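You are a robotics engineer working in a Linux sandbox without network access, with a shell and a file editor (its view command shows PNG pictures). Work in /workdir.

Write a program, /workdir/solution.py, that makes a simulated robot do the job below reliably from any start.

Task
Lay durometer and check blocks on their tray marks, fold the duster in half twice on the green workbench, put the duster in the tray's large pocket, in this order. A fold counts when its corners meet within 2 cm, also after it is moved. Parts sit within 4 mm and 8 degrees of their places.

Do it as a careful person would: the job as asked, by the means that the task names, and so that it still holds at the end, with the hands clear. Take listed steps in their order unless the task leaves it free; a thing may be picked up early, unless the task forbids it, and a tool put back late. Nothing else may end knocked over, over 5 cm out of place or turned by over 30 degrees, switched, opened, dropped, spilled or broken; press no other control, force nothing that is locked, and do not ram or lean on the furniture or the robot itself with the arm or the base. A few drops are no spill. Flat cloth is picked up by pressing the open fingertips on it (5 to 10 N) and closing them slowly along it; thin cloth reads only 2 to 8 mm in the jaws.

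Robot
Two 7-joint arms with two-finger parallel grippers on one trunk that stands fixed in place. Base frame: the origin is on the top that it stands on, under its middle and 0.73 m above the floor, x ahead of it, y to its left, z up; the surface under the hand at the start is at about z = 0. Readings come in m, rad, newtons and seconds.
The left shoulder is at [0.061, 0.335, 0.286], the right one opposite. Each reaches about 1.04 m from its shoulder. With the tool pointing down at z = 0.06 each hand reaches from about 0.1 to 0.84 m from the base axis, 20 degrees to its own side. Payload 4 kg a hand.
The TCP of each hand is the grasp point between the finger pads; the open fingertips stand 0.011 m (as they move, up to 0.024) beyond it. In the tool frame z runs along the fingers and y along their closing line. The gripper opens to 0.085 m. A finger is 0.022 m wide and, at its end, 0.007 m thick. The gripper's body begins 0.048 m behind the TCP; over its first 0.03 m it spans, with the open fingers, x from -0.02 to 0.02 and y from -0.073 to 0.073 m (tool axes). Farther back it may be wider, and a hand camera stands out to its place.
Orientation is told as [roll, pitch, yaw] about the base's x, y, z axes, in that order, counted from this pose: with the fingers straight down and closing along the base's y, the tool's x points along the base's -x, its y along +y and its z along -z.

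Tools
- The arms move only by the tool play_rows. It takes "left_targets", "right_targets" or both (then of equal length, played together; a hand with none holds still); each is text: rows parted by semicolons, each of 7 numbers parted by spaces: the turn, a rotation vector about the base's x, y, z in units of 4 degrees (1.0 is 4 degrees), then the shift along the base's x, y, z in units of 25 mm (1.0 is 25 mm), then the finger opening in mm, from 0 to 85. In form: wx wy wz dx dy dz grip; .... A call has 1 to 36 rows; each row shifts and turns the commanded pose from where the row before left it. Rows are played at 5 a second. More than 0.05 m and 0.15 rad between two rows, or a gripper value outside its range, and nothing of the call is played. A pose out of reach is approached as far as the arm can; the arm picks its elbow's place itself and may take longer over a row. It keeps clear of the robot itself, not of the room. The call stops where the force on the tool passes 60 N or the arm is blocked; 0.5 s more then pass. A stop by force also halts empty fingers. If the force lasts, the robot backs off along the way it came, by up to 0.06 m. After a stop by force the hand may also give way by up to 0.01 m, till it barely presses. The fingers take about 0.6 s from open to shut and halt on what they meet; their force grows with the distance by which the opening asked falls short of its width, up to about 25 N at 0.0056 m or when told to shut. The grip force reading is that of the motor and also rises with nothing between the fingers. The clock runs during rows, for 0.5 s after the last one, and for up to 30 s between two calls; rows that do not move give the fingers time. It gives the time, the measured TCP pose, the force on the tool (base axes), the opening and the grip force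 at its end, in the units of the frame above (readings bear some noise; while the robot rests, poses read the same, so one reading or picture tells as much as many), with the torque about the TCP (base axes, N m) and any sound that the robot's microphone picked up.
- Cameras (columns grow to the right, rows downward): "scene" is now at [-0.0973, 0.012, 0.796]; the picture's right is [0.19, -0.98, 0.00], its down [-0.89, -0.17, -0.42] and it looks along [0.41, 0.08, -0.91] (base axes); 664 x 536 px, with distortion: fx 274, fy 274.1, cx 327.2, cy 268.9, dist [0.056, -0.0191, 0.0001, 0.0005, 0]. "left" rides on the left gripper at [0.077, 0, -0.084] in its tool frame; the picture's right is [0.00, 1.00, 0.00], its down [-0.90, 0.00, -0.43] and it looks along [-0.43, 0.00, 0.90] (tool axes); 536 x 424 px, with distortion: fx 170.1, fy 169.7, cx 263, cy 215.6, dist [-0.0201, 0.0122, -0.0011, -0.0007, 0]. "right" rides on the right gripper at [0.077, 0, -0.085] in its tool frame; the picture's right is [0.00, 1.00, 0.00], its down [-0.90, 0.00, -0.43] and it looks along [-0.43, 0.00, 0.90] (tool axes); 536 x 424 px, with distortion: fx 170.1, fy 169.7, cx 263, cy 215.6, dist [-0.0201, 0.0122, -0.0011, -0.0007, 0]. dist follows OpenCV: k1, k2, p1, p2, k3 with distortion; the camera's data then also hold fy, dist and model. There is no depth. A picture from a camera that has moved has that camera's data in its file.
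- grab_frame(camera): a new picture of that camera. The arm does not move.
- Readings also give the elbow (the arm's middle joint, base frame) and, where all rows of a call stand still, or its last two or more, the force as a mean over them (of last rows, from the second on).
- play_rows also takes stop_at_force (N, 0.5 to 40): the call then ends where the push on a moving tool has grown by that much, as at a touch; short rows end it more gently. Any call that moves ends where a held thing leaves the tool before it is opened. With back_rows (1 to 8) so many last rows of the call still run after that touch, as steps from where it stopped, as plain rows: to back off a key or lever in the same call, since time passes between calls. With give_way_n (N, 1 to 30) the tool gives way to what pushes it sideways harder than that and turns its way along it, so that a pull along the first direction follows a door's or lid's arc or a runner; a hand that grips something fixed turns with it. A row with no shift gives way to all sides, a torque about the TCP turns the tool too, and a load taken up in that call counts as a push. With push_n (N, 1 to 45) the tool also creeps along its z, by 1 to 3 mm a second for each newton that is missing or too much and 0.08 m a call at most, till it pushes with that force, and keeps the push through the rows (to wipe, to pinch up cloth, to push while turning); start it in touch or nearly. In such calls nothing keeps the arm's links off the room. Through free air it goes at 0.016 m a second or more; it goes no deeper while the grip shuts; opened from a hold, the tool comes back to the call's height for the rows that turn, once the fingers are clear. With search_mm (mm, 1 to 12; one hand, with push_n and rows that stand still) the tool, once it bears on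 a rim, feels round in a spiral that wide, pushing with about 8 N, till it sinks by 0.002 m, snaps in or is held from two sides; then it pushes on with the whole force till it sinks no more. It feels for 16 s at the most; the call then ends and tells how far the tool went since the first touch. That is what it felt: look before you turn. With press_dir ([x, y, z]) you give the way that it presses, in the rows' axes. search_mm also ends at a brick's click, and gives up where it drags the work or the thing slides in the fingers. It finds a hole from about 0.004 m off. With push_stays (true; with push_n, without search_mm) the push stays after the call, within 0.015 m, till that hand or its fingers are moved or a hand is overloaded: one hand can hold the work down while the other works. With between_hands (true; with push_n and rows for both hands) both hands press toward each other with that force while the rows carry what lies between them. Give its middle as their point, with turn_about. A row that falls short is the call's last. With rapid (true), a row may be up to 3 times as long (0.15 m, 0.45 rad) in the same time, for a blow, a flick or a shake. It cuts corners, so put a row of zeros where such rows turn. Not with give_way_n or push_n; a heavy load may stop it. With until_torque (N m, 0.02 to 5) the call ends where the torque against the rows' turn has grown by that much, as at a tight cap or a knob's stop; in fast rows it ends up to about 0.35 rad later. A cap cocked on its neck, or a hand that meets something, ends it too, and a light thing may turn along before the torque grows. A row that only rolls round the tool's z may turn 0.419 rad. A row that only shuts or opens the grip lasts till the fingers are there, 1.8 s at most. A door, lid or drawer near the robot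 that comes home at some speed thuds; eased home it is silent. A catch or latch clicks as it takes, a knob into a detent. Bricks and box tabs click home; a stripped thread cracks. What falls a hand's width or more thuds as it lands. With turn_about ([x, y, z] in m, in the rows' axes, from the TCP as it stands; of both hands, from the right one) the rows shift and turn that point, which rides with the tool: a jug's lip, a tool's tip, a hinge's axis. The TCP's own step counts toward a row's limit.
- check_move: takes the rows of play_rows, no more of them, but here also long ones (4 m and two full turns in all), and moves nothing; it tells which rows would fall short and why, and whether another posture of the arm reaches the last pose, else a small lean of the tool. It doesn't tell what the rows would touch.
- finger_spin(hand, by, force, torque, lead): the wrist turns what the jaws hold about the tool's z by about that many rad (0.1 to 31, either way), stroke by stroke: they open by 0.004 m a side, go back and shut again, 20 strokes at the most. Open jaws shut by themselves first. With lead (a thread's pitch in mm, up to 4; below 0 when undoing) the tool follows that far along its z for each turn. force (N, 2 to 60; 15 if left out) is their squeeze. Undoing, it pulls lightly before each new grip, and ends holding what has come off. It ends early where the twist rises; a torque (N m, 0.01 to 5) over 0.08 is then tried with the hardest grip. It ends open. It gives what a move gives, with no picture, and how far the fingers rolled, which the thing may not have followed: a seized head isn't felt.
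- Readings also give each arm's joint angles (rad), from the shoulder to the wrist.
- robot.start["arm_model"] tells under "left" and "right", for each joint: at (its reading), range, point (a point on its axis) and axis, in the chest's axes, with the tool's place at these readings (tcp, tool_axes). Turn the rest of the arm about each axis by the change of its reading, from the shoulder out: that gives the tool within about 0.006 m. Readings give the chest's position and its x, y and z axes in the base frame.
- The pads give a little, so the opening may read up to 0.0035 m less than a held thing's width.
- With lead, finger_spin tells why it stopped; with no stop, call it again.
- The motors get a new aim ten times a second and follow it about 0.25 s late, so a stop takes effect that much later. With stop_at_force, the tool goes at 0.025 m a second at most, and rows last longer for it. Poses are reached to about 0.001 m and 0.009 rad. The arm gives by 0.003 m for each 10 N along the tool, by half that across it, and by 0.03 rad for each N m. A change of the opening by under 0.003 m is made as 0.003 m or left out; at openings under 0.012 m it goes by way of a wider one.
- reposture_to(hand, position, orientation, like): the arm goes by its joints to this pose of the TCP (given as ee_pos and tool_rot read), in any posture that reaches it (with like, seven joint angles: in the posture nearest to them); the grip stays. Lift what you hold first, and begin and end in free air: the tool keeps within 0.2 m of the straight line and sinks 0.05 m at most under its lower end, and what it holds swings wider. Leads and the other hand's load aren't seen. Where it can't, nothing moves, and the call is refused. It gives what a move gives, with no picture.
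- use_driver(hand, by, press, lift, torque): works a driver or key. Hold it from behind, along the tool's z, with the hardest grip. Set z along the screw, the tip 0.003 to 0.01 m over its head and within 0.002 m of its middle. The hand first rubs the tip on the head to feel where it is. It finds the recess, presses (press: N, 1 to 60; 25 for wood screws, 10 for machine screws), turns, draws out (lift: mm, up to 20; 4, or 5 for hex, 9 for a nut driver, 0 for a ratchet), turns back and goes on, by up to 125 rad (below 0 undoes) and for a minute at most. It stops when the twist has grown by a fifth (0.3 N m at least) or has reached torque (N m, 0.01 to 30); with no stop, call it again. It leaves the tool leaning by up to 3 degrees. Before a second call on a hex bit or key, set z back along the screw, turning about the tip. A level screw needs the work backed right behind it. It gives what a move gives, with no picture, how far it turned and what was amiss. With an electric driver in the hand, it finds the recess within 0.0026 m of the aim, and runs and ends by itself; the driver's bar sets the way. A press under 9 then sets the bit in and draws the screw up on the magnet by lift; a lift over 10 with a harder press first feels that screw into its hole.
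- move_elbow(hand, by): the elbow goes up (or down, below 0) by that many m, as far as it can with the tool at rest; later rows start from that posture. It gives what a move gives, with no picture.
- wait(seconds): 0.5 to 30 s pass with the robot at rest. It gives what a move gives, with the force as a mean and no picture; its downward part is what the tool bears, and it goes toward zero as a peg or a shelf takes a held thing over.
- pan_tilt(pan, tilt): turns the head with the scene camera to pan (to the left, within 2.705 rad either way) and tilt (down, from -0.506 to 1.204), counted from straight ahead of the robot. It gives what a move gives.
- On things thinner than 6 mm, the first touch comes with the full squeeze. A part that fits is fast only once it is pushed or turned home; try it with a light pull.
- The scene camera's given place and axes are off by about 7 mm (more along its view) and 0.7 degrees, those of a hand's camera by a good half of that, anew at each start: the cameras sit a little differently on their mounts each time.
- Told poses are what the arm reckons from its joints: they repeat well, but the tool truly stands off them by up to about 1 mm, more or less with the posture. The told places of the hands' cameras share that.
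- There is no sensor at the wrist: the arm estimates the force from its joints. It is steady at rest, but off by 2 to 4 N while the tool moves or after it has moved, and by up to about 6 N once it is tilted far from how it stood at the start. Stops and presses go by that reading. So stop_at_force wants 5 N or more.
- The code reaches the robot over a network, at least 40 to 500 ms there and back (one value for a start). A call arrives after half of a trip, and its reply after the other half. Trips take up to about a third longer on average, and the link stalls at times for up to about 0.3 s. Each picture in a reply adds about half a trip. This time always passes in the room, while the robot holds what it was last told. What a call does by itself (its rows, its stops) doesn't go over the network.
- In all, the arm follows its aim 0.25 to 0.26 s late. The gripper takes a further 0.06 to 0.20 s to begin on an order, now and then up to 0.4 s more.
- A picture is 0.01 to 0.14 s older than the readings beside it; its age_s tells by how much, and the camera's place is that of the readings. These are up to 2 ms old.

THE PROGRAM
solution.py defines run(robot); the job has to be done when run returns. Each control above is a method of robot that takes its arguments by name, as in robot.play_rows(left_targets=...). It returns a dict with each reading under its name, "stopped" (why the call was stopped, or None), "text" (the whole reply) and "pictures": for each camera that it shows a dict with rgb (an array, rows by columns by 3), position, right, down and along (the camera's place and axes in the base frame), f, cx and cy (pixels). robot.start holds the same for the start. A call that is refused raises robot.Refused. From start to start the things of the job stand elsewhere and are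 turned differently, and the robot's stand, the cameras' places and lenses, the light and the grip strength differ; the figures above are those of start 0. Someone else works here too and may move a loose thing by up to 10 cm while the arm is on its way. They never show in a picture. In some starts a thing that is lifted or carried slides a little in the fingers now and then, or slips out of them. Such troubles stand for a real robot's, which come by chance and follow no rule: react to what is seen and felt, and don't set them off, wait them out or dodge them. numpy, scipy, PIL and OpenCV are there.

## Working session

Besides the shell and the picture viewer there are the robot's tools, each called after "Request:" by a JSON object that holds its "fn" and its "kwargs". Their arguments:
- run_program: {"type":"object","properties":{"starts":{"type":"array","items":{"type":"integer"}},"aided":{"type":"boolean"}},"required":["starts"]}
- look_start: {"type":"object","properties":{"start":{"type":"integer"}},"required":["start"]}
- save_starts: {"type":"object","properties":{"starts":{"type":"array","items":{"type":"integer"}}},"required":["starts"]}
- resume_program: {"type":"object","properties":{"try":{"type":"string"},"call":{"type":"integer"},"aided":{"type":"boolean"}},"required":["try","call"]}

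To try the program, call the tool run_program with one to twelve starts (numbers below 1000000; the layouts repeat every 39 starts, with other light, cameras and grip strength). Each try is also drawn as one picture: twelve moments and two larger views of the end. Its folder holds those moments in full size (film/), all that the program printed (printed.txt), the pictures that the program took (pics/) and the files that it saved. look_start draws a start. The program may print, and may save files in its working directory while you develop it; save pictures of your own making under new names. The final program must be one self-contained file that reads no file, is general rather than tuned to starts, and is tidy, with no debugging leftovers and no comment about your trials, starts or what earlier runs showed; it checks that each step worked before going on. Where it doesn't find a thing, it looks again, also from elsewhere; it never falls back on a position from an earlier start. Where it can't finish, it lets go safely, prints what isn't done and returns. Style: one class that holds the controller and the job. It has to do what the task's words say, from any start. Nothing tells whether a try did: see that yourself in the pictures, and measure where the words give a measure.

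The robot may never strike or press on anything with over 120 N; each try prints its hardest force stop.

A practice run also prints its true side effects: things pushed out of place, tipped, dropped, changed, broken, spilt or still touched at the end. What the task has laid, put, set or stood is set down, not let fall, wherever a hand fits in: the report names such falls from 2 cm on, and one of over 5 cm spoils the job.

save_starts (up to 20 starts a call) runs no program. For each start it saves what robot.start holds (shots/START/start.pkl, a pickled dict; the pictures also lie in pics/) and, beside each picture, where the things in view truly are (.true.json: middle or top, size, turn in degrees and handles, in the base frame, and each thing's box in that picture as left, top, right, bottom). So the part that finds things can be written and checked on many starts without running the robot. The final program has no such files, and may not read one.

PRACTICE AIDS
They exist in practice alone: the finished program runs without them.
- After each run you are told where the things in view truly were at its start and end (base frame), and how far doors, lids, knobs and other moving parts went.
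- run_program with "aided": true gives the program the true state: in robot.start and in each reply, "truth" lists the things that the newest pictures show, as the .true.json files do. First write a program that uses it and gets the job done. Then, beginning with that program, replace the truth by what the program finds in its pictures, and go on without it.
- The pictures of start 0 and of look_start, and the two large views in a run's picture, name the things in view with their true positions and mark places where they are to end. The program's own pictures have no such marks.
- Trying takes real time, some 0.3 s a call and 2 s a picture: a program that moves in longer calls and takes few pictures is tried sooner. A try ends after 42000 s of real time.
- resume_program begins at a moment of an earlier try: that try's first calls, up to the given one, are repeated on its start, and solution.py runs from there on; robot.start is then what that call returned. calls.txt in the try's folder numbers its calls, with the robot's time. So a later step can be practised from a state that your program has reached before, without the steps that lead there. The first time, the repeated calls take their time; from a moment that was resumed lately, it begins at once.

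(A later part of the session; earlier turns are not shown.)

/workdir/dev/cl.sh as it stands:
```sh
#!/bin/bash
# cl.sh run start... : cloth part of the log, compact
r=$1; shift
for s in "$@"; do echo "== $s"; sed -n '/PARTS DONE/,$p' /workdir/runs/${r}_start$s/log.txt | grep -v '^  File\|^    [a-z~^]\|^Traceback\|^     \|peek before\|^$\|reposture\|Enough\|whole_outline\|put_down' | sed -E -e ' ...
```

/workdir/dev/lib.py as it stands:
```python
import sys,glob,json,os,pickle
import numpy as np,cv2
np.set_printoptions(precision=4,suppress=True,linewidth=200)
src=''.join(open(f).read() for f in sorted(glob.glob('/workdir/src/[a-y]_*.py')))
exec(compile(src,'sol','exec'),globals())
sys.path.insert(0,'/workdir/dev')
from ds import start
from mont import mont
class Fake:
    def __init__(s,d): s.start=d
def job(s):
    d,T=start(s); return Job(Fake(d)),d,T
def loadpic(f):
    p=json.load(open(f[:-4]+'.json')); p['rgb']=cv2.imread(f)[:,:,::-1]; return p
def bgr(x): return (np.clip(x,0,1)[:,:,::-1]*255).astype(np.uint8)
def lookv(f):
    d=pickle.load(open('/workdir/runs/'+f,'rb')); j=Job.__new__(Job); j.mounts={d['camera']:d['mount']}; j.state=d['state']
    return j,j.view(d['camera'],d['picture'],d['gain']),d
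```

```bash
cd /workdir; X='gather\|lop \|examine' W=230 dev/cl.sh 045 2 3 5 6 8 10
```

```text
== 2
PARTS DONE HT 0.25 REL 0.025
52 sheet S((320 37) (199 171) a-19 b(6 37 21 53) E0.27) view2 
72 trail C(335 -64 in-85 a0 b0) 
92 tauten [0.4300] -> 0.3180 l(419 72 363) w2.6 r(420 -252 364) w1.9
104 drape C(463 -1 in-169 a0 b0) 
122 tauten [0.2560] -> 0.2270 l(417 86 374) w2.6 r(419 -147 374) w1.9
136 sheet S((362 -37) (263 323) a-1 b(12 24 8 3) E0.76) view10 (255 -132 1) (257 91 14) (488 129 1) (491 -202 1) top 0.039 gaps  max 0
147 wipe [C(498 121 in-136 a90 b12) [0.362, -0.037]] 
  SHORT t 156.3 None []
  SHORT t 157.9 stopped in row 2 (right hand): the held thing left the tool; the commanded pose is now the measured one []
158 wipe [C(235 128 in-46 a90 b24) [0.362, -0.037]] 
168 wipe [C(226 -195 in44 a90 b8) [0.362, -0.037]] 
178 sheet S((221 89) (190 257) a1 b(3 18 85 22) E0.39) view12 (242 -15 1) (148 180 6) (343 230 1) (327 38 7) top 0.046 gaps  max 0
197 trail C(299 -10 in-81 a0 b0) 
215 tauten [0.4300] -> 0.3756 l(419 100 363) w1.6 r(420 -281 365) w4.5
226 drape C(457 -119 in-171 a0 b0) 
244 tauten [0.2560] -> 0.2482 l(420 97 374) w1.6 r(421 -157 374) w1.9
262 sheet S((362 -30) (329 326) a-2 b(22 3 35 3) E0.97) view19 (523 -197 1) (506 113 21) (202 130 19) (237 -146 10) top 0.021 gaps  max 0
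  SHORT t 272.0 None []
273 wipe [C(531 128 in-137 a90 b22) [0.362, -0.03]] 
282 wipe [C(193 -188 in43 a90 b35) [0.362, -0.03]] 
288 sheet S((322 -84) (287 297) a-3 b(7 64 0 6) E0.64) view21 (450 -248 1) (465 71 13) (253 44 25) (176 -212 27) top 0.044 gaps  max 0
288 best_side [E0.64] -> {l:C(464 74 in-131 a85 b4) r:C(449 -244 in134 a90 b18)} 
306 tauten [0.2560] -> 0.2421 l(418 94 372) w1.9 r(420 -154 373) w1.9
320 sheet S((355 -38) (324 323) a-3 b(3 32 25 6) E0.95) view25 (207 -160 30) (228 95 22) (523 122 1) (505 -206 4) top 0.03 gaps  max 0
331 wipe [C(201 131 in-48 a90 b32) [0.355, -0.038]] 
343 wipe [C(186 -192 in42 a90 b25) [0.355, -0.038]] 
346 sheet S((348 -39) (324 326) a-2 b(2 12 2 8) E0.97) view26 (173 -192 1) (193 120 1) (520 119 1) (498 -204 4) top 0.01 gaps  max 0
346 spread_out [] -> S((348 -39) (324 326) a-2 b(2 12 2 8) E0.97) 
done 346.4 2198.4615647792816
== 3
PARTS DONE HT 0.5 REL 0.025
46 sheet S((338 -239) (149 196) a-39 b(29 27 12 41) E0.24) view2 (438 -240 14) (325 -144 1) (362 -191 50) (364 -315 1) top 0.061 gaps 21(37 -47 49) max 77
64 trail C(404 -169 in-100 a0 b0) 
73 sheet S((368 -330) (129 260) a-16 b(40 21 18 31) E0.29) view6 (370 -251 23) (283 -432 1) (397 -160 10) (386 -185 2) top 0.04 gaps 30(16 66 -21) 32(-11 -25 -8) max 71
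93 trail C(347 -172 in-87 a0 b0) 
99 sheet S((352 -308) (145 222) a33 b(2 61 8 29) E0.26) view9 (323 -424 16) (368 -216 1) (353 -335 12) (335 -167 14) top 0.047 gaps 31(-33 49 13) max 60
118 trail C(308 -199 in-77 a0 b0) 
128 sheet S((378 -327) (171 247) a-4 b(82 3 26 40) E0.29) view13 (350 -297 1) (334 -401 12) (299 -196 1) (347 -349 12) top 0.049 gaps 30(-3 -52 11) 31(13 52 0) max 53
139 sheet S((377 -326) (169 245) a-4 b(81 3 26 39) E0.28) view16 (350 -297 1) (334 -401 12) (299 -196 1) (347 -349 12) top 0.049 gaps 30(-3 -52 11) 31(13 52 0) max 53
158 trail C(443 -106 in-105 a0 b0) 
177 tauten [0.4300] -> 0.3562 l(419 -18 363) w4.0 r(420 -380 364) w2.0
188 drape C(446 -197 in-170 a0 b0) 
205 tauten [0.2560] -> 0.2307 l(419 -65 374) w3.5 r(418 -302 372) w2.0
221 sheet S((350 -192) (281 324) a9 b(4 36 34 5) E0.78) view23 (276 -46 9) (241 -292 34) (506 -334 7) (461 -9 1) top 0.041 gaps  max 0
232 wipe [C(187 -52 in-36 a90 b36) [0.35, -0.192]] 
244 wipe [C(235 -373 in54 a90 b34) [0.35, -0.192]] 
256 sheet S((337 -190) (273 321) a6 b(1 4 4 11) E0.82) view24 (198 -41 1) (220 -313 31) (476 -335 6) (453 -12 1) top 0.031 gaps  max 0
256 best_side [E0.82] -> {l:C(453 -14 in-127 a91 b1) r:C(477 -335 in140 a90 b11)} 
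287 sheet S((373 -200) (323 320) a-6 b(2 20 27 6) E0.94) view28 (551 -48 2) (511 -373 9) (222 -310 30) (238 -48 19) top 0.03 gaps  max 0
299 wipe [C(228 -25 in-51 a90 b20) [0.373, -0.2]] 
311 wipe [C(197 -343 in39 a90 b27) [0.373, -0.2]] 
317 sheet S((359 -199) (318 322) a-6 b(3 3 3 10) E0.94) view29 (541 -49 2) (493 -369 7) (173 -343 1) (217 -29 11) top 0.011 gaps  max 0
317 spread_out [] -> S((359 -199) (318 322) a-6 b(3 3 3 10) E0.94) 
done 340.1 2053.89888715744
== 5
PARTS DONE HT 0.25 REL 0.014
53 sheet S((279 94) (202 182) a46 b(12 41 9 24) E0.31) view2 (393 83 4) (363 170 20) (298 221 3) (284 12 2) top 0.06 gaps  max 0
70 trail C(344 -76 in-87 a0 b0) 
87 tauten [0.4300] -> 0.3132 l(419 70 362) w2.1 r(420 -249 364) w2.9
96 drape C(480 -91 in-169 a0 b0) 
113 tauten [0.2560] -> 0.2496 l(419 98 374) w2.1 r(419 -158 372) w1.5
126 sheet S((358 -19) (299 327) a5 b(1 12 7 2) E0.90) view9 (493 154 4) (219 96 31) (256 -170 8) (520 -171 5) top 0.031 gaps  max 0
135 wipe [C(195 130 in-40 a90 b12) [0.358, -0.019]] 
146 wipe [C(224 -195 in50 a90 b7) [0.358, -0.019]] 
151 sheet S((299 -6) (320 323) a5 b(1 1 11 5) E0.95) view11 (444 176 3) (117 138 3) (142 -170 1) (468 -154 5) top 0.012 gaps  max 0
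151 spread_out [] -> S((299 -6) (320 323) a5 b(1 1 11 5) E0.95) 
176 sheet S((402 -45) (164 332) a-8 b(0 1 8 13) E0.49) view17 (508 108 4) (501 109 1) (448 -218 1) (444 -215 6) top 0.026 gaps 10(-7 1 -3) 32(-4 3 5) max 7
176 fold_once
  SHORT t 202.4 stopped in row 3 (right hand): the held thing left the tool; the commanded pose is now the measured one []
204 spread  l(344 -38 79) w57.6 r(458 -53 79) w58.0
222 spread  l(343 -44 74) w58.7 r(455 -68 74) w58.7
244 sheet S((409 -6) (188 175) a-10 b(25 9 6 19) E0.28) view31 (504 -69 1) (472 -99 1) (457 -102 2) (467 -88 8) top 0.034 gaps 10(-32 -30 0) 20(-47 -33 1) 21(-15 -3 1) 30(-37 -19 7) 31(-5 11 7) 32(10 14 6) max 57
244 fold_again
258 stow  
259 peek END view34 (422 335 12) (398 306 9) (385 308 12) (394 330 17) top 0.041  gaps 10(-24 -29 -3) 20(-37 -27 0) 21(-13 2 3) 30(-28 -5 5) 31(-4 24 8) 32(9 22 5) max 45 l(244 417 150) w30.4 r(329 -599 220) w29.6
done 259.1 1803.170149564743
== 6
PARTS DONE HT 0.25 REL 0.014
52 sheet S((278 -199) (204 194) a-22 b(25 23 33 41) E0.30) view2 (403 -204 6) (301 -119 1) (253 -69 8) (282 -255 3) top 0.06 gaps 21(-48 50 7) max 69
69 trail C(479 -160 in-115 a0 b0) 
87 tauten [0.4300] -> 0.2944 l(419 -3 363) w2.5 r(421 -303 363) w2.1
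96 drape C(463 -90 in-168 a0 b0) 
112 tauten [0.2560] -> 0.2181 l(419 -26 375) w2.5 r(419 -250 374) w2.1
125 sheet S((356 -136) (302 276) a9 b(41 9 21 5) E0.75) view9 (528 -240 1) (407 45 12) (242 -40 8) (240 -244 15) top 0.047 gaps  max 0
  SHORT t 134.4 None []
  SHORT t 135.3 stopped in row 2 (right hand): the held thing left the tool; the commanded pose is now the measured one []
135 wipe [C(482 25 in-126 a90 b41) [0.356, -0.136]] 
145 wipe [C(184 -25 in-36 a90 b9) [0.356, -0.136]] 
155 wipe [C(230 -297 in54 a90 b21) [0.356, -0.136]] 
160 sheet S((381 -79) (317 265) a12 b(25 10 33 23) E0.74) view11 (564 -148 1) (453 72 2) (252 -12 2) (281 -195 16) top 0.027 gaps  max 0
160 best_side [E0.74] -> {l:C(562 -150 in156 a94 b3) r:C(282 -224 in64 a90 b45)} 
179 tauten [0.2560] -> 0.2182 l(418 -26 373) w2.1 r(421 -251 373) w2.1
194 sheet S((361 -152) (326 329) a1 b(5 9 57 1) E0.96) view15 (194 -2 8) (519 15 1) (528 -312 1) (278 -251 20) top 0.023 gaps  max 0
205 wipe [C(200 -319 in46 a90 b57) [0.361, -0.152]] 
209 sheet S((350 -150) (313 327) a-5 b(3 32 1 3) E0.93) view16 (195 -11 1) (519 -2 1) (492 -324 1) (174 -310 2) top 0.013 gaps  max 0
219 wipe [C(210 28 in-50 a90 b32) [0.35, -0.15]] 
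228 sheet S((337 -144) (325 329) a-4 b(6 2 8 3) E0.98) view17 (178 28 1) (506 9 1) (493 -321 1) (162 -289 2) top 0.01 gaps  max 0
228 spread_out [] -> S((337 -144) (325 329) a-4 b(6 2 8 3) E0.98) 
255 sheet S((404 -131) (166 331) a0 b(5 10 1 1) E0.51) view23 (483 34 1) (465 40 1) (488 -293 4) (480 -295 1) top 0.011 gaps 10(-18 6 0) 32(-8 -2 -3) max 18
255 fold_once
278 spread  l(347 -130 74) w59.3 r(461 -132 74) w58.7
304 sheet S((386 -79) (195 183) a-2 b(2 25 20 18) E0.32) view33 (390 -135 1) (431 -133 9) (482 -156 1) (396 -197 7) top 0.04 gaps 10(41 2 8) 21(51 -23 -8) 30(6 -62 6) 31(-35 -64 -2) max 72
304 fold_again
316 stow  
318 peek END view36 (339 76 0) (406 128 10) (443 147 24) (343 41 31) top 0.061  gaps 21(37 19 14) 30(4 -35 31) max 46 l(252 187 150) w30.0 r(329 -600 219) w30.4
done 317.5 2036.6391971111298
== 8
PARTS DONE HT 0.5 REL 0.025
55 sheet S((297 74) (213 147) a43 b(30 16 14 18) E0.28) view2 (373 22 11) (369 170 22) (337 142 10) (275 -35 1) top 0.061 gaps 21(-32 -28 -12) max 44
74 trail C(422 -99 in-102 a0 b0) 
94 tauten [0.4300] -> 0.3445 l(420 86 362) w1.9 r(420 -265 364) w3.7
105 drape C(451 -39 in-162 a0 b0) 
122 tauten [0.2560] -> 0.2464 l(420 95 374) w1.9 r(418 -157 373) w1.9
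136 sheet S((307 -23) (328 330) a-3 b(1 44 36 5) E0.96) view9 (197 -157 18) (447 -190 23) (477 136 1) (200 87 1) top 0.032 gaps  max 0
148 wipe [C(151 150 in-48 a90 b44) [0.307, -0.023]] 
160 wipe [C(134 -180 in42 a90 b36) [0.307, -0.023]] 
166 sheet S((298 -23) (322 324) a-3 b(4 16 3 10) E0.95) view10 (115 -182 1) (430 -188 23) (468 136 1) (136 122 12) top 0.029 gaps  max 0
166 best_side [E0.95] -> {l:C(470 134 in-138 a88 b2) r:C(440 -193 in131 a90 b6)} 
194 sheet S((309 -25) (280 325) a1 b(8 5 19 4) E0.84) view14 (452 -189 7) (195 -129 22) (206 105 1) (440 136 1) top 0.032 gaps  max 0
206 wipe [C(166 135 in-44 a90 b5) [0.309, -0.025]] 
217 wipe [C(172 -190 in46 a90 b19) [0.309, -0.025]] 
222 sheet S((297 -29) (282 333) a2 b(3 1 1 1) E0.86) view15 (442 -190 6) (181 -187 10) (186 128 2) (429 142 1) top 0.018 gaps  max 0
222 best_side [E0.86] -> {l:C(432 138 in-133 a90 b1) r:C(443 -191 in136 a88 b1)} 
250 sheet S((300 -54) (310 328) a-7 b(4 25 38 21) E0.91) view19 (194 -150 5) (416 -227 1) (469 89 1) (192 73 2) top 0.037 gaps  max 0
260 wipe [C(165 127 in-52 a90 b25) [0.3, -0.054]] 
273 wipe [C(127 -199 in38 a90 b38) [0.3, -0.054]] 
284 wipe [C(435 -235 in128 a90 b21) [0.3, -0.054]] 
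292 sheet S((290 -56) (315 327) a-5 b(13 2 2 1) E0.94) view20 (116 -198 12) (437 -233 1) (458 81 1) (137 104 20) top 0.02 gaps  max 0
304 wipe [C(461 94 in-140 a90 b13) [0.29, -0.056]] 
308 sheet S((300 -52) (320 330) a-4 b(2 3 1 5) E0.97) view21 (118 -196 12) (442 -226 1) (476 98 1) (151 109 19) top 0.019 gaps  max 0
308 spread_out [] -> S((300 -52) (320 330) a-4 b(2 3 1 5) E0.97) 
  SHORT t 336.2 stopped in row 3 (left hand): the held thing left the tool; the commanded pose is now the measured one []
338 spread  l(307 97 78) w58.8 r(285 -200 78) w59.2
done 341.8 1916.794857263565
== 10
PARTS DONE HT 0.5 REL 0.025
57 sheet S((298 27) (183 181) a-7 b(24 17 16 38) E0.26) view2 (407 22 1) (296 108 1) (245 137 7) (339 -45 1) top 0.069 gaps 21(-51 29 6) max 58
78 trail C(377 -51 in-93 a0 b0) 
94 tauten [0.4300] -> 0.3148 l(418 70 362) w2.0 r(420 -251 364) w2.0
104 drape C(420 17 in-161 a0 b0) 
118 tauten [0.2560] -> 0.2213 l(420 84 374) w2.0 r(418 -144 373) w2.0
131 sheet S((317 -30) (289 298) a3 b(36 17 9 2) E0.77) view9 (202 -167 2) (196 69 3) (409 154 1) (472 -172 1) top 0.038 gaps  max 0
141 wipe [C(453 126 in-132 a90 b36) [0.317, -0.03]] 
150 wipe [C(164 111 in-42 a90 b17) [0.317, -0.03]] 
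161 wipe [C(180 -187 in48 a90 b9) [0.317, -0.03]] 
166 sheet S((231 60) (337 216) a-4 b(2 35 5 86) E0.59) view11 (58 -31 5) (153 156 3) (416 151 1) (240 -20 1) top 0.038 gaps  max 0
166 best_side [E0.59] 
187 trail C(446 27 in-102 a0 b0) 
203 tauten [0.4300] -> 0.4141 l(420 119 363) w2.0 r(419 -301 363) w1.6
213 drape C(423 -53 in-165 a0 b0) 
229 tauten [0.2560] -> 0.2478 l(420 97 375) w1.6 r(418 -157 373) w3.2
242 sheet S((242 -104) (378 198) a-42 b(7 2 97 113) E0.49) view18 (153 88 34) (181 -165 9) (460 -152 1) (184 -141 17) top 0.034 gaps 31(3 24 8) max 25
242 best_side [E0.49] 
259 trail C(425 -81 in-102 a0 b0) 
274 tauten [0.4300] -> 0.2725 l(419 50 362) w3.2 r(420 -228 365) w2.8
283 drape C(322 -15 in-157 a0 b0) 
  SHORT t 289.1 None []
  SHORT t 290.8 None []
  SHORT t 292.1 stopped in row 4 (left hand): the force on the tool passed its limit at 65 N (the readings are from after the stop) (hand on the other arm); the commanded pose is now the measured one []
  SHORT t 297.2 stopped in row 4 (left hand): the force on the tool passed its limit at 73 N (the readings are from after the stop) (hand on the other arm); the commanded pose is now the measured one ['left hand out of reach, appr
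  SHORT t 300.8 stopped in row 5 (right hand): the force on the tool passed its limit at 62 N (the readings are from after the stop) (hand on the other arm); the commanded pose is now the measured one []
  SHORT t 302.1 stopped in row 4 (right hand): the arm was blocked (hand on the other arm); the commanded pose is now the measured one []
  SHORT t 306.7 None []
307 sheet S((287 -70) (123 306) a12 b(25 7 9 78) E0.24) view27 (266 -224 12) (246 27 1) (254 20 8) (346 -17 10) top 0.049 gaps 21(8 -7 7) max 12
324 trail C(449 -24 in-104 a0 b0) 
341 tauten [0.4300] -> 0.3589 l(419 93 362) w5.2 r(420 -273 364) w2.8
done 345.4 2508.355430841446
```

```bash
cd /workdir; X='gather\|lop \|examine' W=230 dev/cl.sh 045 11 12 13 14 21 36
```

```text
== 11
PARTS DONE HT 0.5 REL 0.014
50 sheet S((271 70) (185 185) a-37 b(3 5 41 7) E0.30) view2 (397 71 20) (321 151 1) (262 200 3) (303 -25 1) top 0.063 gaps 21(-59 49 2) max 76
67 trail C(338 14 in-87 a0 b0) 
83 tauten [0.4300] -> 0.4218 l(419 124 362) w2.9 r(421 -304 364) w1.6
93 drape C(467 -118 in-172 a0 b0) 
108 tauten [0.2560] -> 0.2492 l(421 97 374) w2.6 r(420 -158 372) w2.9
123 sheet S((312 -93) (155 404) a48 b(2 93 94 1) E0.46) view9 (248 69 33) (259 -173 2) (518 -191 1) (207 -175 1) top 0.039 gaps 31(-52 -2 -1) max 52
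123 best_side [E0.46] 
141 trail C(293 29 in-81 a0 b0) 
157 tauten [0.4300] -> 0.4231 l(420 124 361) w2.6 r(421 -305 364) w2.6
167 drape C(445 -107 in-172 a0 b0) 
184 tauten [0.2560] -> 0.2403 l(419 93 376) w2.6 r(419 -154 373) w2.9
196 sheet S((284 -96) (194 390) a43 b(4 106 126 2) E0.45) view16 (236 71 37) (242 -150 4) (491 -191 4) (179 -143 9) top 0.039 gaps 31(-63 7 5) max 63
196 best_side [E0.45] 
214 trail C(317 14 in-84 a0 b0) 
229 tauten [0.4300] -> 0.3898 l(420 107 362) w3.5 r(420 -288 364) w2.6
238 drape C(462 -97 in-171 a0 b0) 
255 tauten [0.2560] -> 0.2493 l(420 97 374) w1.9 r(418 -158 372) w2.9
269 sheet S((288 -118) (196 419) a32 b(12 108 131 1) E0.49) view24 (215 75 9) (228 -161 16) (476 -257 7) (181 -152 8) top 0.021 gaps 31(-47 9 -8) max 48
269 best_side [E0.49] 
288 trail C(425 14 in-99 a0 b0) 
304 tauten [0.4300] -> 0.4118 l(419 118 362) w3.2 r(419 -300 363) w2.6
313 drape C(464 -105 in-172 a0 b0) 
328 tauten [0.2560] -> 0.2498 l(420 98 374) w2.9 r(419 -158 373) w2.6
342 sheet S((343 -34) (325 324) a3 b(18 2 18 2) E0.96) view31 (164 116 15) (484 130 2) (520 -183 15) (203 -181 19) top 0.019 gaps  max 0
done 346.0 2477.386465072632
== 12
PARTS DONE HT 0.25 REL 0.014
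58 sheet S((282 66) (162 208) a-19 b(28 30 14 41) E0.25) view2 (385 63 1) (286 169 1) (327 143 39) (276 1 1) top 0.071 gaps 21(41 -26 38) max 61
81 trail C(341 -40 in-87 a0 b0) 
99 tauten [0.4300] -> 0.3100 l(418 68 363) w2.5 r(420 -248 364) w2.9
114 drape C(448 -74 in-169 a0 b0) 
133 tauten [0.2560] -> 0.2280 l(417 86 373) w2.2 r(419 -148 373) w1.4
149 sheet S((356 -34) (295 238) a10 b(50 15 4 5) E0.61) view9 (254 -157 3) (255 76 19) (339 51 1) (524 -124 3) top 0.035 gaps  max 0
149 best_side [E0.61] -> {l:C(522 -121 in147 a93 b0) r:C(228 -170 in57 a90 b34)} 
170 tauten [0.2560] -> 0.2314 l(418 90 372) w2.5 r(421 -148 373) w4.0
185 sheet S((370 -34) (297 307) a-1 b(4 6 6 9) E0.84) view13 (232 -156 22) (491 -195 25) (521 115 1) (243 82 1) top 0.028 gaps  max 0
197 wipe [C(224 122 in-46 a90 b6) [0.37, -0.034]] 
209 wipe [C(219 -185 in44 a90 b6) [0.37, -0.034]] 
218 sheet S((344 -39) (327 310) a2 b(1 33 3 11) E0.92) view14 (191 -198 1) (492 -190 21) (505 122 1) (218 69 19) top 0.024 gaps  max 0
230 wipe [C(514 -187 in137 a90 b11) [0.344, -0.039]] 
236 sheet S((425 -111) (313 259) a6 b(4 15 2 4) E0.79) view16 (285 -249 1) (553 -269 18) (569 31 1) (292 -17 15) top 0.026 gaps  max 0
236 best_side [E0.79] 
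256 trail C(389 32 in-94 a0 b0) 
275 tauten [0.4300] -> 0.4073 l(419 116 361) w1.4 r(420 -298 364) w3.6
286 drape C(461 -84 in-171 a0 b0) 
305 tauten [0.2560] -> 0.2382 l(420 92 375) w1.4 r(419 -152 373) w2.2
319 sheet S((350 -33) (318 330) a1 b(9 17 48 7) E0.94) view23 (508 -198 3) (243 -132 9) (206 89 35) (500 131 1) top 0.035 gaps  max 0
332 wipe [C(187 128 in-44 a90 b17) [0.35, -0.033]] 
344 wipe [C(196 -202 in46 a90 b48) [0.35, -0.033]] 
350 sheet S((294 -78) (313 319) a6 b(9 1 9 7) E0.90) view25 (430 -194 25) (130 -240 1) (119 59 9) (439 88 1) top 0.029 gaps  max 0
350 best_side [E0.90] -> {l:C(437 87 in-129 a88 b12) r:C(451 -213 in135 a90 b32)} 
done 354.8 2204.6699783802032
== 13
PARTS DONE HT 0.25 REL 0.025
50 sheet S((258 -274) (140 191) a-29 b(15 17 3 12) E0.23) view2 (355 -272 21) (279 -180 1) (308 -208 48) (229 -349 1) top 0.062 gaps 21(29 -28 47) max 61
68 trail C(284 -231 in-68 a0 b0) 
74 sheet S((344 -342) (142 218) a2 b(39 7 13 1) E0.25) view5 (420 -449 12) (296 -376 45) (278 -225 1) (410 -268 7) top 0.055 gaps  max 0
91 trail C(434 -207 in-109 a0 b0) 
96 sheet S((364 -322) (152 231) a5 b(1 3 18 25) E0.28) view8 (426 -193 18) (277 -215 1) (298 -328 3) (458 -393 14) top 0.045 gaps  max 0
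114 trail C(446 -213 in-113 a0 b0) 
119 sheet S((383 -345) (175 221) a-5 b(40 14 12 45) E0.32) view11 (295 -351 12) (323 -272 1) (397 -200 12) (436 -300 10) top 0.048 gaps  max 0
128 sheet S((383 -340) (175 216) a-5 b(39 15 8 44) E0.31) view14 (295 -351 12) (323 -272 1) (397 -200 12) (436 -300 10) top 0.048 gaps  max 0
146 trail C(383 -165 in-95 a0 b0) 
162 tauten [0.4300] -> 0.2291 l(418 -118 362) w2.4 r(420 -354 363) w2.0
171 drape C(292 -117 in-154 a0 b0) 
204 sheet S((311 -237) (116 193) a-32 b(8 3 27 6) E0.20) view24 (344 -198 17) (301 -308 1) (238 -300 1) (340 -200 18) top 0.059 gaps 21(-63 8 0) 30(-4 -2 1) max 63
222 trail C(425 -165 in-104 a0 b0) 
241 tauten [0.4300] -> 0.3255 l(418 -69 362) w1.5 r(420 -401 364) w2.8
251 drape C(464 -223 in-162 a0 b0) 
267 tauten [0.2560] -> 0.2493 l(419 -93 374) w1.5 r(420 -348 372) w2.0
288 sheet S((304 -235) (327 324) a-1 b(15 12 37 1) E0.95) view31 (467 -405 4) (449 -91 14) (160 -76 15) (179 -344 10) top 0.015 gaps  max 0
  SHORT t 298.8 None []
  SHORT t 300.4 stopped in row 3 (right hand): the held thing left the tool; the commanded pose is now the measured one []
300 wipe [C(471 -76 in-136 a90 b15) [0.304, -0.235]] 
310 wipe [C(144 -69 in-46 a90 b12) [0.304, -0.235]] 
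321 wipe [C(138 -393 in44 a90 b37) [0.304, -0.235]] 
328 sheet S((319 -226) (298 310) a-9 b(35 15 7 3) E0.82) view32 (454 -403 4) (443 -97 15) (212 -55 13) (169 -337 22) top 0.03 gaps  max 0
328 best_side [E0.82] -> {l:C(439 -87 in-134 a90 b22) r:C(453 -398 in132 a84 b3)} 
done 342.5 2329.669508457184
== 14
PARTS DONE HT 0.25 REL 0.025
43 sheet S((355 -29) (196 177) a-8 b(26 23 40 27) E0.28) view2 (463 -39 8) (362 70 2) (310 82 6) (411 -123 1) top 0.063 gaps 21(-52 12 4) max 53
61 trail C(398 -45 in-96 a0 b0) 
78 spread  l(401 -67 76) w52.4 r(360 -380 44) w1.6
96 tauten [0.4300] -> 0.3899 l(420 107 362) w2.0 r(421 -289 363) w1.6
106 drape C(454 -106 in-171 a0 b0) 
125 tauten [0.2560] -> 0.2417 l(419 82 374) w2.0 r(418 -166 373) w2.0
139 sheet S((356 -40) (325 324) a1 b(11 29 38 1) E0.94) view10 (207 74 25) (507 126 1) (527 -199 1) (238 -160 12) top 0.025 gaps  max 0
151 wipe [C(515 125 in-134 a90 b11) [0.356, -0.04]] 
162 wipe [C(191 118 in-44 a90 b29) [0.356, -0.04]] 
173 wipe [C(198 -206 in46 a90 b38) [0.356, -0.04]] 
179 sheet S((312 -65) (317 322) a-2 b(3 19 8 9) E0.93) view12 (152 79 1) (481 96 1) (460 -230 1) (150 -225 25) top 0.025 gaps  max 0
179 best_side [E0.93] -> {l:C(477 95 in-139 a90 b9) r:C(458 -226 in131 a98 b2)} 
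211 sheet S((340 -64) (318 322) a-7 b(1 37 1 0) E0.93) view17 (521 73 3) (228 70 22) (156 -194 18) (475 -245 9) top 0.022 gaps  max 0
222 wipe [C(203 116 in-52 a90 b37) [0.34, -0.064]] 
226 sheet S((332 -56) (323 327) a-7 b(5 4 3 4) E0.97) view18 (512 81 3) (189 123 1) (154 -187 19) (475 -242 9) top 0.019 gaps  max 0
226 spread_out [] -> S((332 -56) (323 327) a-7 b(5 4 3 4) E0.97) 
256 sheet S((420 -36) (164 329) a-0 b(18 9 1 4) E0.49) view24 (483 131 2) (480 125 1) (495 -201 1) (498 -196 9) top 0.022 gaps 10(-3 -6 -1) 32(3 5 8) max 9
256 fold_once
283 spread  l(361 -38 74) w58.8 r(475 -37 74) w59.2
304 spread  l(360 -32 73) w58.8 r(475 -39 74) w58.8
327 spread  l(361 -30 74) w59.2 r(474 -38 73) w57.6
done 339.8 2307.4341564178467
== 21
PARTS DONE HT 0.5 REL 0.014
59 sheet S((279 -92) (196 169) a-8 b(11 43 21 44) E0.26) view2 
89 trail C(308 -43 in-81 a0 b0) 
109 tauten [0.4300] -> 0.3307 l(419 78 362) w2.1 r(421 -259 364) w2.1
120 drape C(468 -108 in-169 a0 b0) 
138 tauten [0.2560] -> 0.2381 l(420 92 375) w2.1 r(419 -153 374) w2.1
154 sheet S((347 -33) (288 329) a-1 b(2 10 23 2) E0.85) view9 (495 129 1) (229 82 28) (253 -139 25) (489 -202 2) top 0.033 gaps  max 0
165 wipe [C(206 134 in-46 a90 b10) [0.347, -0.033]] 
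176 wipe [C(201 -195 in44 a90 b23) [0.347, -0.033]] 
188 sheet S((258 21) (309 303) a0 b(1 50 16 4) E0.85) view11 (411 178 1) (176 187 1) (90 -110 9) (417 -127 2) top 0.039 gaps  max 0
188 best_side [E0.85] -> {l:C(413 174 in-133 a93 b4) r:C(408 -127 in135 a90 b29)} 
  SHORT t 195.8 stopped in row 5 (left hand): the force on the tool passed its limit at 60 N (the readings are from after the stop); the commanded pose is now the measured one []
208 sheet S((258 21) (309 302) a0 b(2 48 16 4) E0.85) view16 (411 178 1) (176 187 1) (90 -110 9) (417 -127 2) top 0.039 gaps  max 0
  SHORT t 220.2 None []
  SHORT t 222.1 stopped in row 2 (right hand): the held thing left the tool; the commanded pose is now the measured one []
222 wipe [C(103 171 in-45 a90 b48) [0.258, 0.021]] 
235 wipe [C(105 -131 in45 a90 b16) [0.258, 0.021]] 
243 sheet S((148 154) (275 155) a1 b(74 30 2 17) E0.31) view18 (310 129 1) (102 223 1) (9 50 26) (62 204 60) top 0.06 gaps 31(-40 -19 59) max 73
270 trail C(431 20 in-100 a0 b0) 
289 tauten [0.4300] -> 0.3896 l(418 107 362) w2.1 r(419 -289 364) w2.1
306 drape C(442 -66 in-171 a0 b0) 
322 tauten [0.2560] -> 0.2233 l(420 85 374) w2.1 r(419 -145 373) w2.4
338 sheet S((312 -95) (175 352) a52 b(13 55 108 1) E0.48) view25 (519 -154 1) (196 -179 1) (266 72 18) (229 -143 22) top 0.037 gaps 31(33 36 21) max 53
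338 best_side [E0.48] -> {l:C(516 -150 in138 a90 b14) r:C(199 -175 in52 a97 b5)} 
done 343.7 2098.468991279602
== 36
PARTS DONE HT 0.5 REL 0.014
40 sheet S((332 -316) (169 151) a44 b(15 16 12 7) E0.24) view2 (441 -325 16) (369 -231 1) (379 -225 1) (301 -401 1) top 0.061 gaps 21(10 6 0) max 11
58 trail C(350 -213 in-87 a0 b0) 
64 sheet S((367 -366) (136 179) a-18 b(7 2 4 24) E0.22) view5 (434 -351 22) (286 -373 1) (360 -212 1) (432 -329 1) top 0.06 gaps 30(-2 22 -21) max 30
80 trail C(377 -138 in-93 a0 b0) 
96 tauten [0.4300] -> 0.2872 l(418 -98 362) w1.9 r(421 -392 363) w3.5
105 drape C(436 -272 in-168 a0 b0) 
120 tauten [0.2560] -> 0.2494 l(419 -102 374) w1.9 r(418 -358 372) w1.9
139 sheet S((364 -228) (327 322) a-0 b(8 34 20 1) E0.94) view12 (227 -121 18) (529 -59 1) (534 -388 1) (231 -359 16) top 0.026 gaps  max 0
149 wipe [C(201 -66 in-45 a90 b34) [0.364, -0.228]] 
160 wipe [C(199 -388 in45 a90 b20) [0.364, -0.228]] 
170 sheet S((346 -232) (322 324) a0 b(3 6 3 3) E0.96) view13 (184 -68 6) (515 -61 1) (512 -391 1) (196 -384 21) top 0.021 gaps  max 0
170 spread_out [] -> S((346 -232) (322 324) a0 b(3 6 3 3) E0.96) 
198 sheet S((413 -228) (163 330) a4 b(7 1 6 5) E0.49) view19 (481 -47 1) (487 -56 1) (508 -387 1) (507 -381 1) top 0.014 gaps 10(6 -9 0) 32(-1 6 0) max 10
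198 fold_once
  SHORT t 222.6 stopped in row 3 (right hand): the held thing left the tool; the commanded pose is now the measured one []
224 spread  l(353 -225 79) w58.9 r(469 -224 78) w59.2
244 spread  l(353 -228 74) w59.2 r(468 -225 74) w58.9
262 spread  l(354 -227 74) w59.2 r(467 -227 74) w58.9
281 spread  l(352 -212 74) w60.2 r(468 -229 74) w58.9
281 fold_again  SETBACK it was not pinched along its middle
SETBACK it was not pinched along its middle
done 287.6 2048.7912957668304
```

```bash
cd /workdir; grep -A3 "SHORT" runs/045_start2/log.txt | cut -c1-260 | head -20; grep -A3 "SHORT" runs/045_start6/log.txt | cut -c1-260 | head -8; cat dev/lz.py; cd dev; python3 lz.py 4 380 045/2/10 045/2/12 045/2/19 045/2/21 045/5/9 045/5/11 045/21/9 045/21/11
```

```text
  SHORT t 13.5 None ['right hand out of reach, approached as far as the arm can: row 4 (row 4: joint 4 at its end (1 is at the shoulder); short by 0.007 m and 0.035 rad)']
    right miss [ 0.029  0.437 -0.024  2.006 -0.048  0.027] aim [ 0.16  -0.62   0.11   1.573 -0.    -0.   ] [0.288, 0.356, -0.71, 2.525, 0.55, 0.459, -1.044]
PARTS DONE HT 0.25 REL 0.025
46 whole_outline [] -> E0.26 view1 
--
  SHORT t 156.3 None []
    left miss [ 0.005 -0.005  0.001 -0.004 -0.014 -0.017] aim [0.218 0.145 0.082 3.902 0.046 0.038] [1.682, 0.532, 1.119, 2.429, -0.799, 0.667, -0.682]
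    right miss [-0.003  0.009  0.004  0.013  0.019  0.   ] aim [ 0.397 -0.123  0.019  3.142 -0.    -0.   ] [0.234, 0.73, -0.463, 2.023, 0.609, 0.513, -1.121]
  SHORT t 157.9 stopped in row 2 (right hand): the held thing left the tool; the commanded pose is now the measured one []
    right miss [-0.003 -0.001 -0.005  0.007 -0.004  0.005] aim [ 0.397 -0.123  0.082  3.142 -0.    -0.   ] [0.166, 0.621, -0.548, 1.986, 0.504, 0.679, -1.026]
158 wipe [C(235 128 in-46 a90 b24) [0.362, -0.037]] -> None 
168 wipe [C(226 -195 in44 a90 b8) [0.362, -0.037]] -> None 
--
  SHORT t 272.0 None []
    left miss [-0.004 -0.003 -0.002 -0.003 -0.007  0.009] aim [ 0.549  0.145  0.082  2.328 -0.    -0.   ] [0.257, 0.757, -0.173, 1.536, 0.143, 0.869, 0.339]
    right miss [ 0.005  0.005  0.005 -0.001  0.017 -0.012] aim [ 0.326 -0.115  0.018  3.142 -0.    -0.   ] [0.356, 0.668, -0.442, 2.19, 0.726, 0.403, -1.391]
273 wipe [C(531 128 in-137 a90 b22) [0.362, -0.03]] -> None 
  SHORT t 134.4 None []
    left miss [-0.006 -0.005 -0.002 -0.009 -0.012  0.015] aim [ 0.497  0.045  0.082  2.522 -0.    -0.   ] [0.719, 0.744, 0.232, 1.555, -0.225, 0.874, 0.229]
    right miss [ 0.005  0.007  0.005 -0.003  0.018 -0.014] aim [ 0.327 -0.227  0.018  3.142 -0.    -0.   ] [0.127, 0.599, -0.319, 2.367, 0.754, 0.244, -1.134]
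  SHORT t 135.3 stopped in row 2 (right hand): the held thing left the tool; the commanded pose is now the measured one []
    right miss [-0.006 -0.005 -0.006  0.002 -0.016  0.009] aim [ 0.327 -0.227  0.082  3.142 -0.    -0.   ] [-0.091, 0.471, -0.597, 2.335, 0.588, 0.497, -0.986]
135 wipe [C(482 25 in-126 a90 b41) [0.356, -0.136]] -> None 
145 wipe [C(184 -25 in-36 a90 b9) [0.356, -0.136]] -> None 
# zoomed top views of the cloth: lz.py cols px RUN_start/NNN ...
from lib import *
cols,w=int(sys.argv[1]),int(sys.argv[2]); ims=[];lab=[]
for f in sys.argv[3:]:
    r,s,n=f.split('/')[:3]; j,v,d=lookv('%s_start%s/look_%03d.pkl'%(r,s,int(n)))
    du=[t for t in d.get('truth',[]) if t['name']=='duster']
    C=np.array(du[0]['own_corners']) if du else None
    P=plan_view(v,v.place[:2],.4,0.001,.004); m=opened(P,coloured(P,'orange'),.004); ps=patches(P,m,.002)
    pts=P.grid[ps[0]] if ps else v.place[None,:2]
    c=(pts.min(0)+pts.max(0))/2; half=max(.11,np.ptp(pts,axis=0).max()/2+.025)
    if len(f.split('/'))>3: c=C[int(f.split('/')[3]),:2]; half=.07
    step=2*half/w; P=plan_view(v,c,half,0.001,step); im=bgr(P.rgb**1.3*1.35)[::-1,::-1].copy()
    if du:
        for k,q in enumerate(C):
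            q=along_ray(v,q[:2],q[2],0.001); u=((c+half-q)/step).round().astype(int); cv2.circle(im,(u[1],u[0]),3,(255,0,0),1); cv2.putText(im,'%d:%d'%(k,C[k,2]*1000),(u[1]+5,u[0]-4),0,.4,(255,0,0),1)
    ims.append(im[:w,:w]); lab.append(f)
cv2.imwrite('/workdir/v/a.png',mont(ims,cols,w,lab))
```

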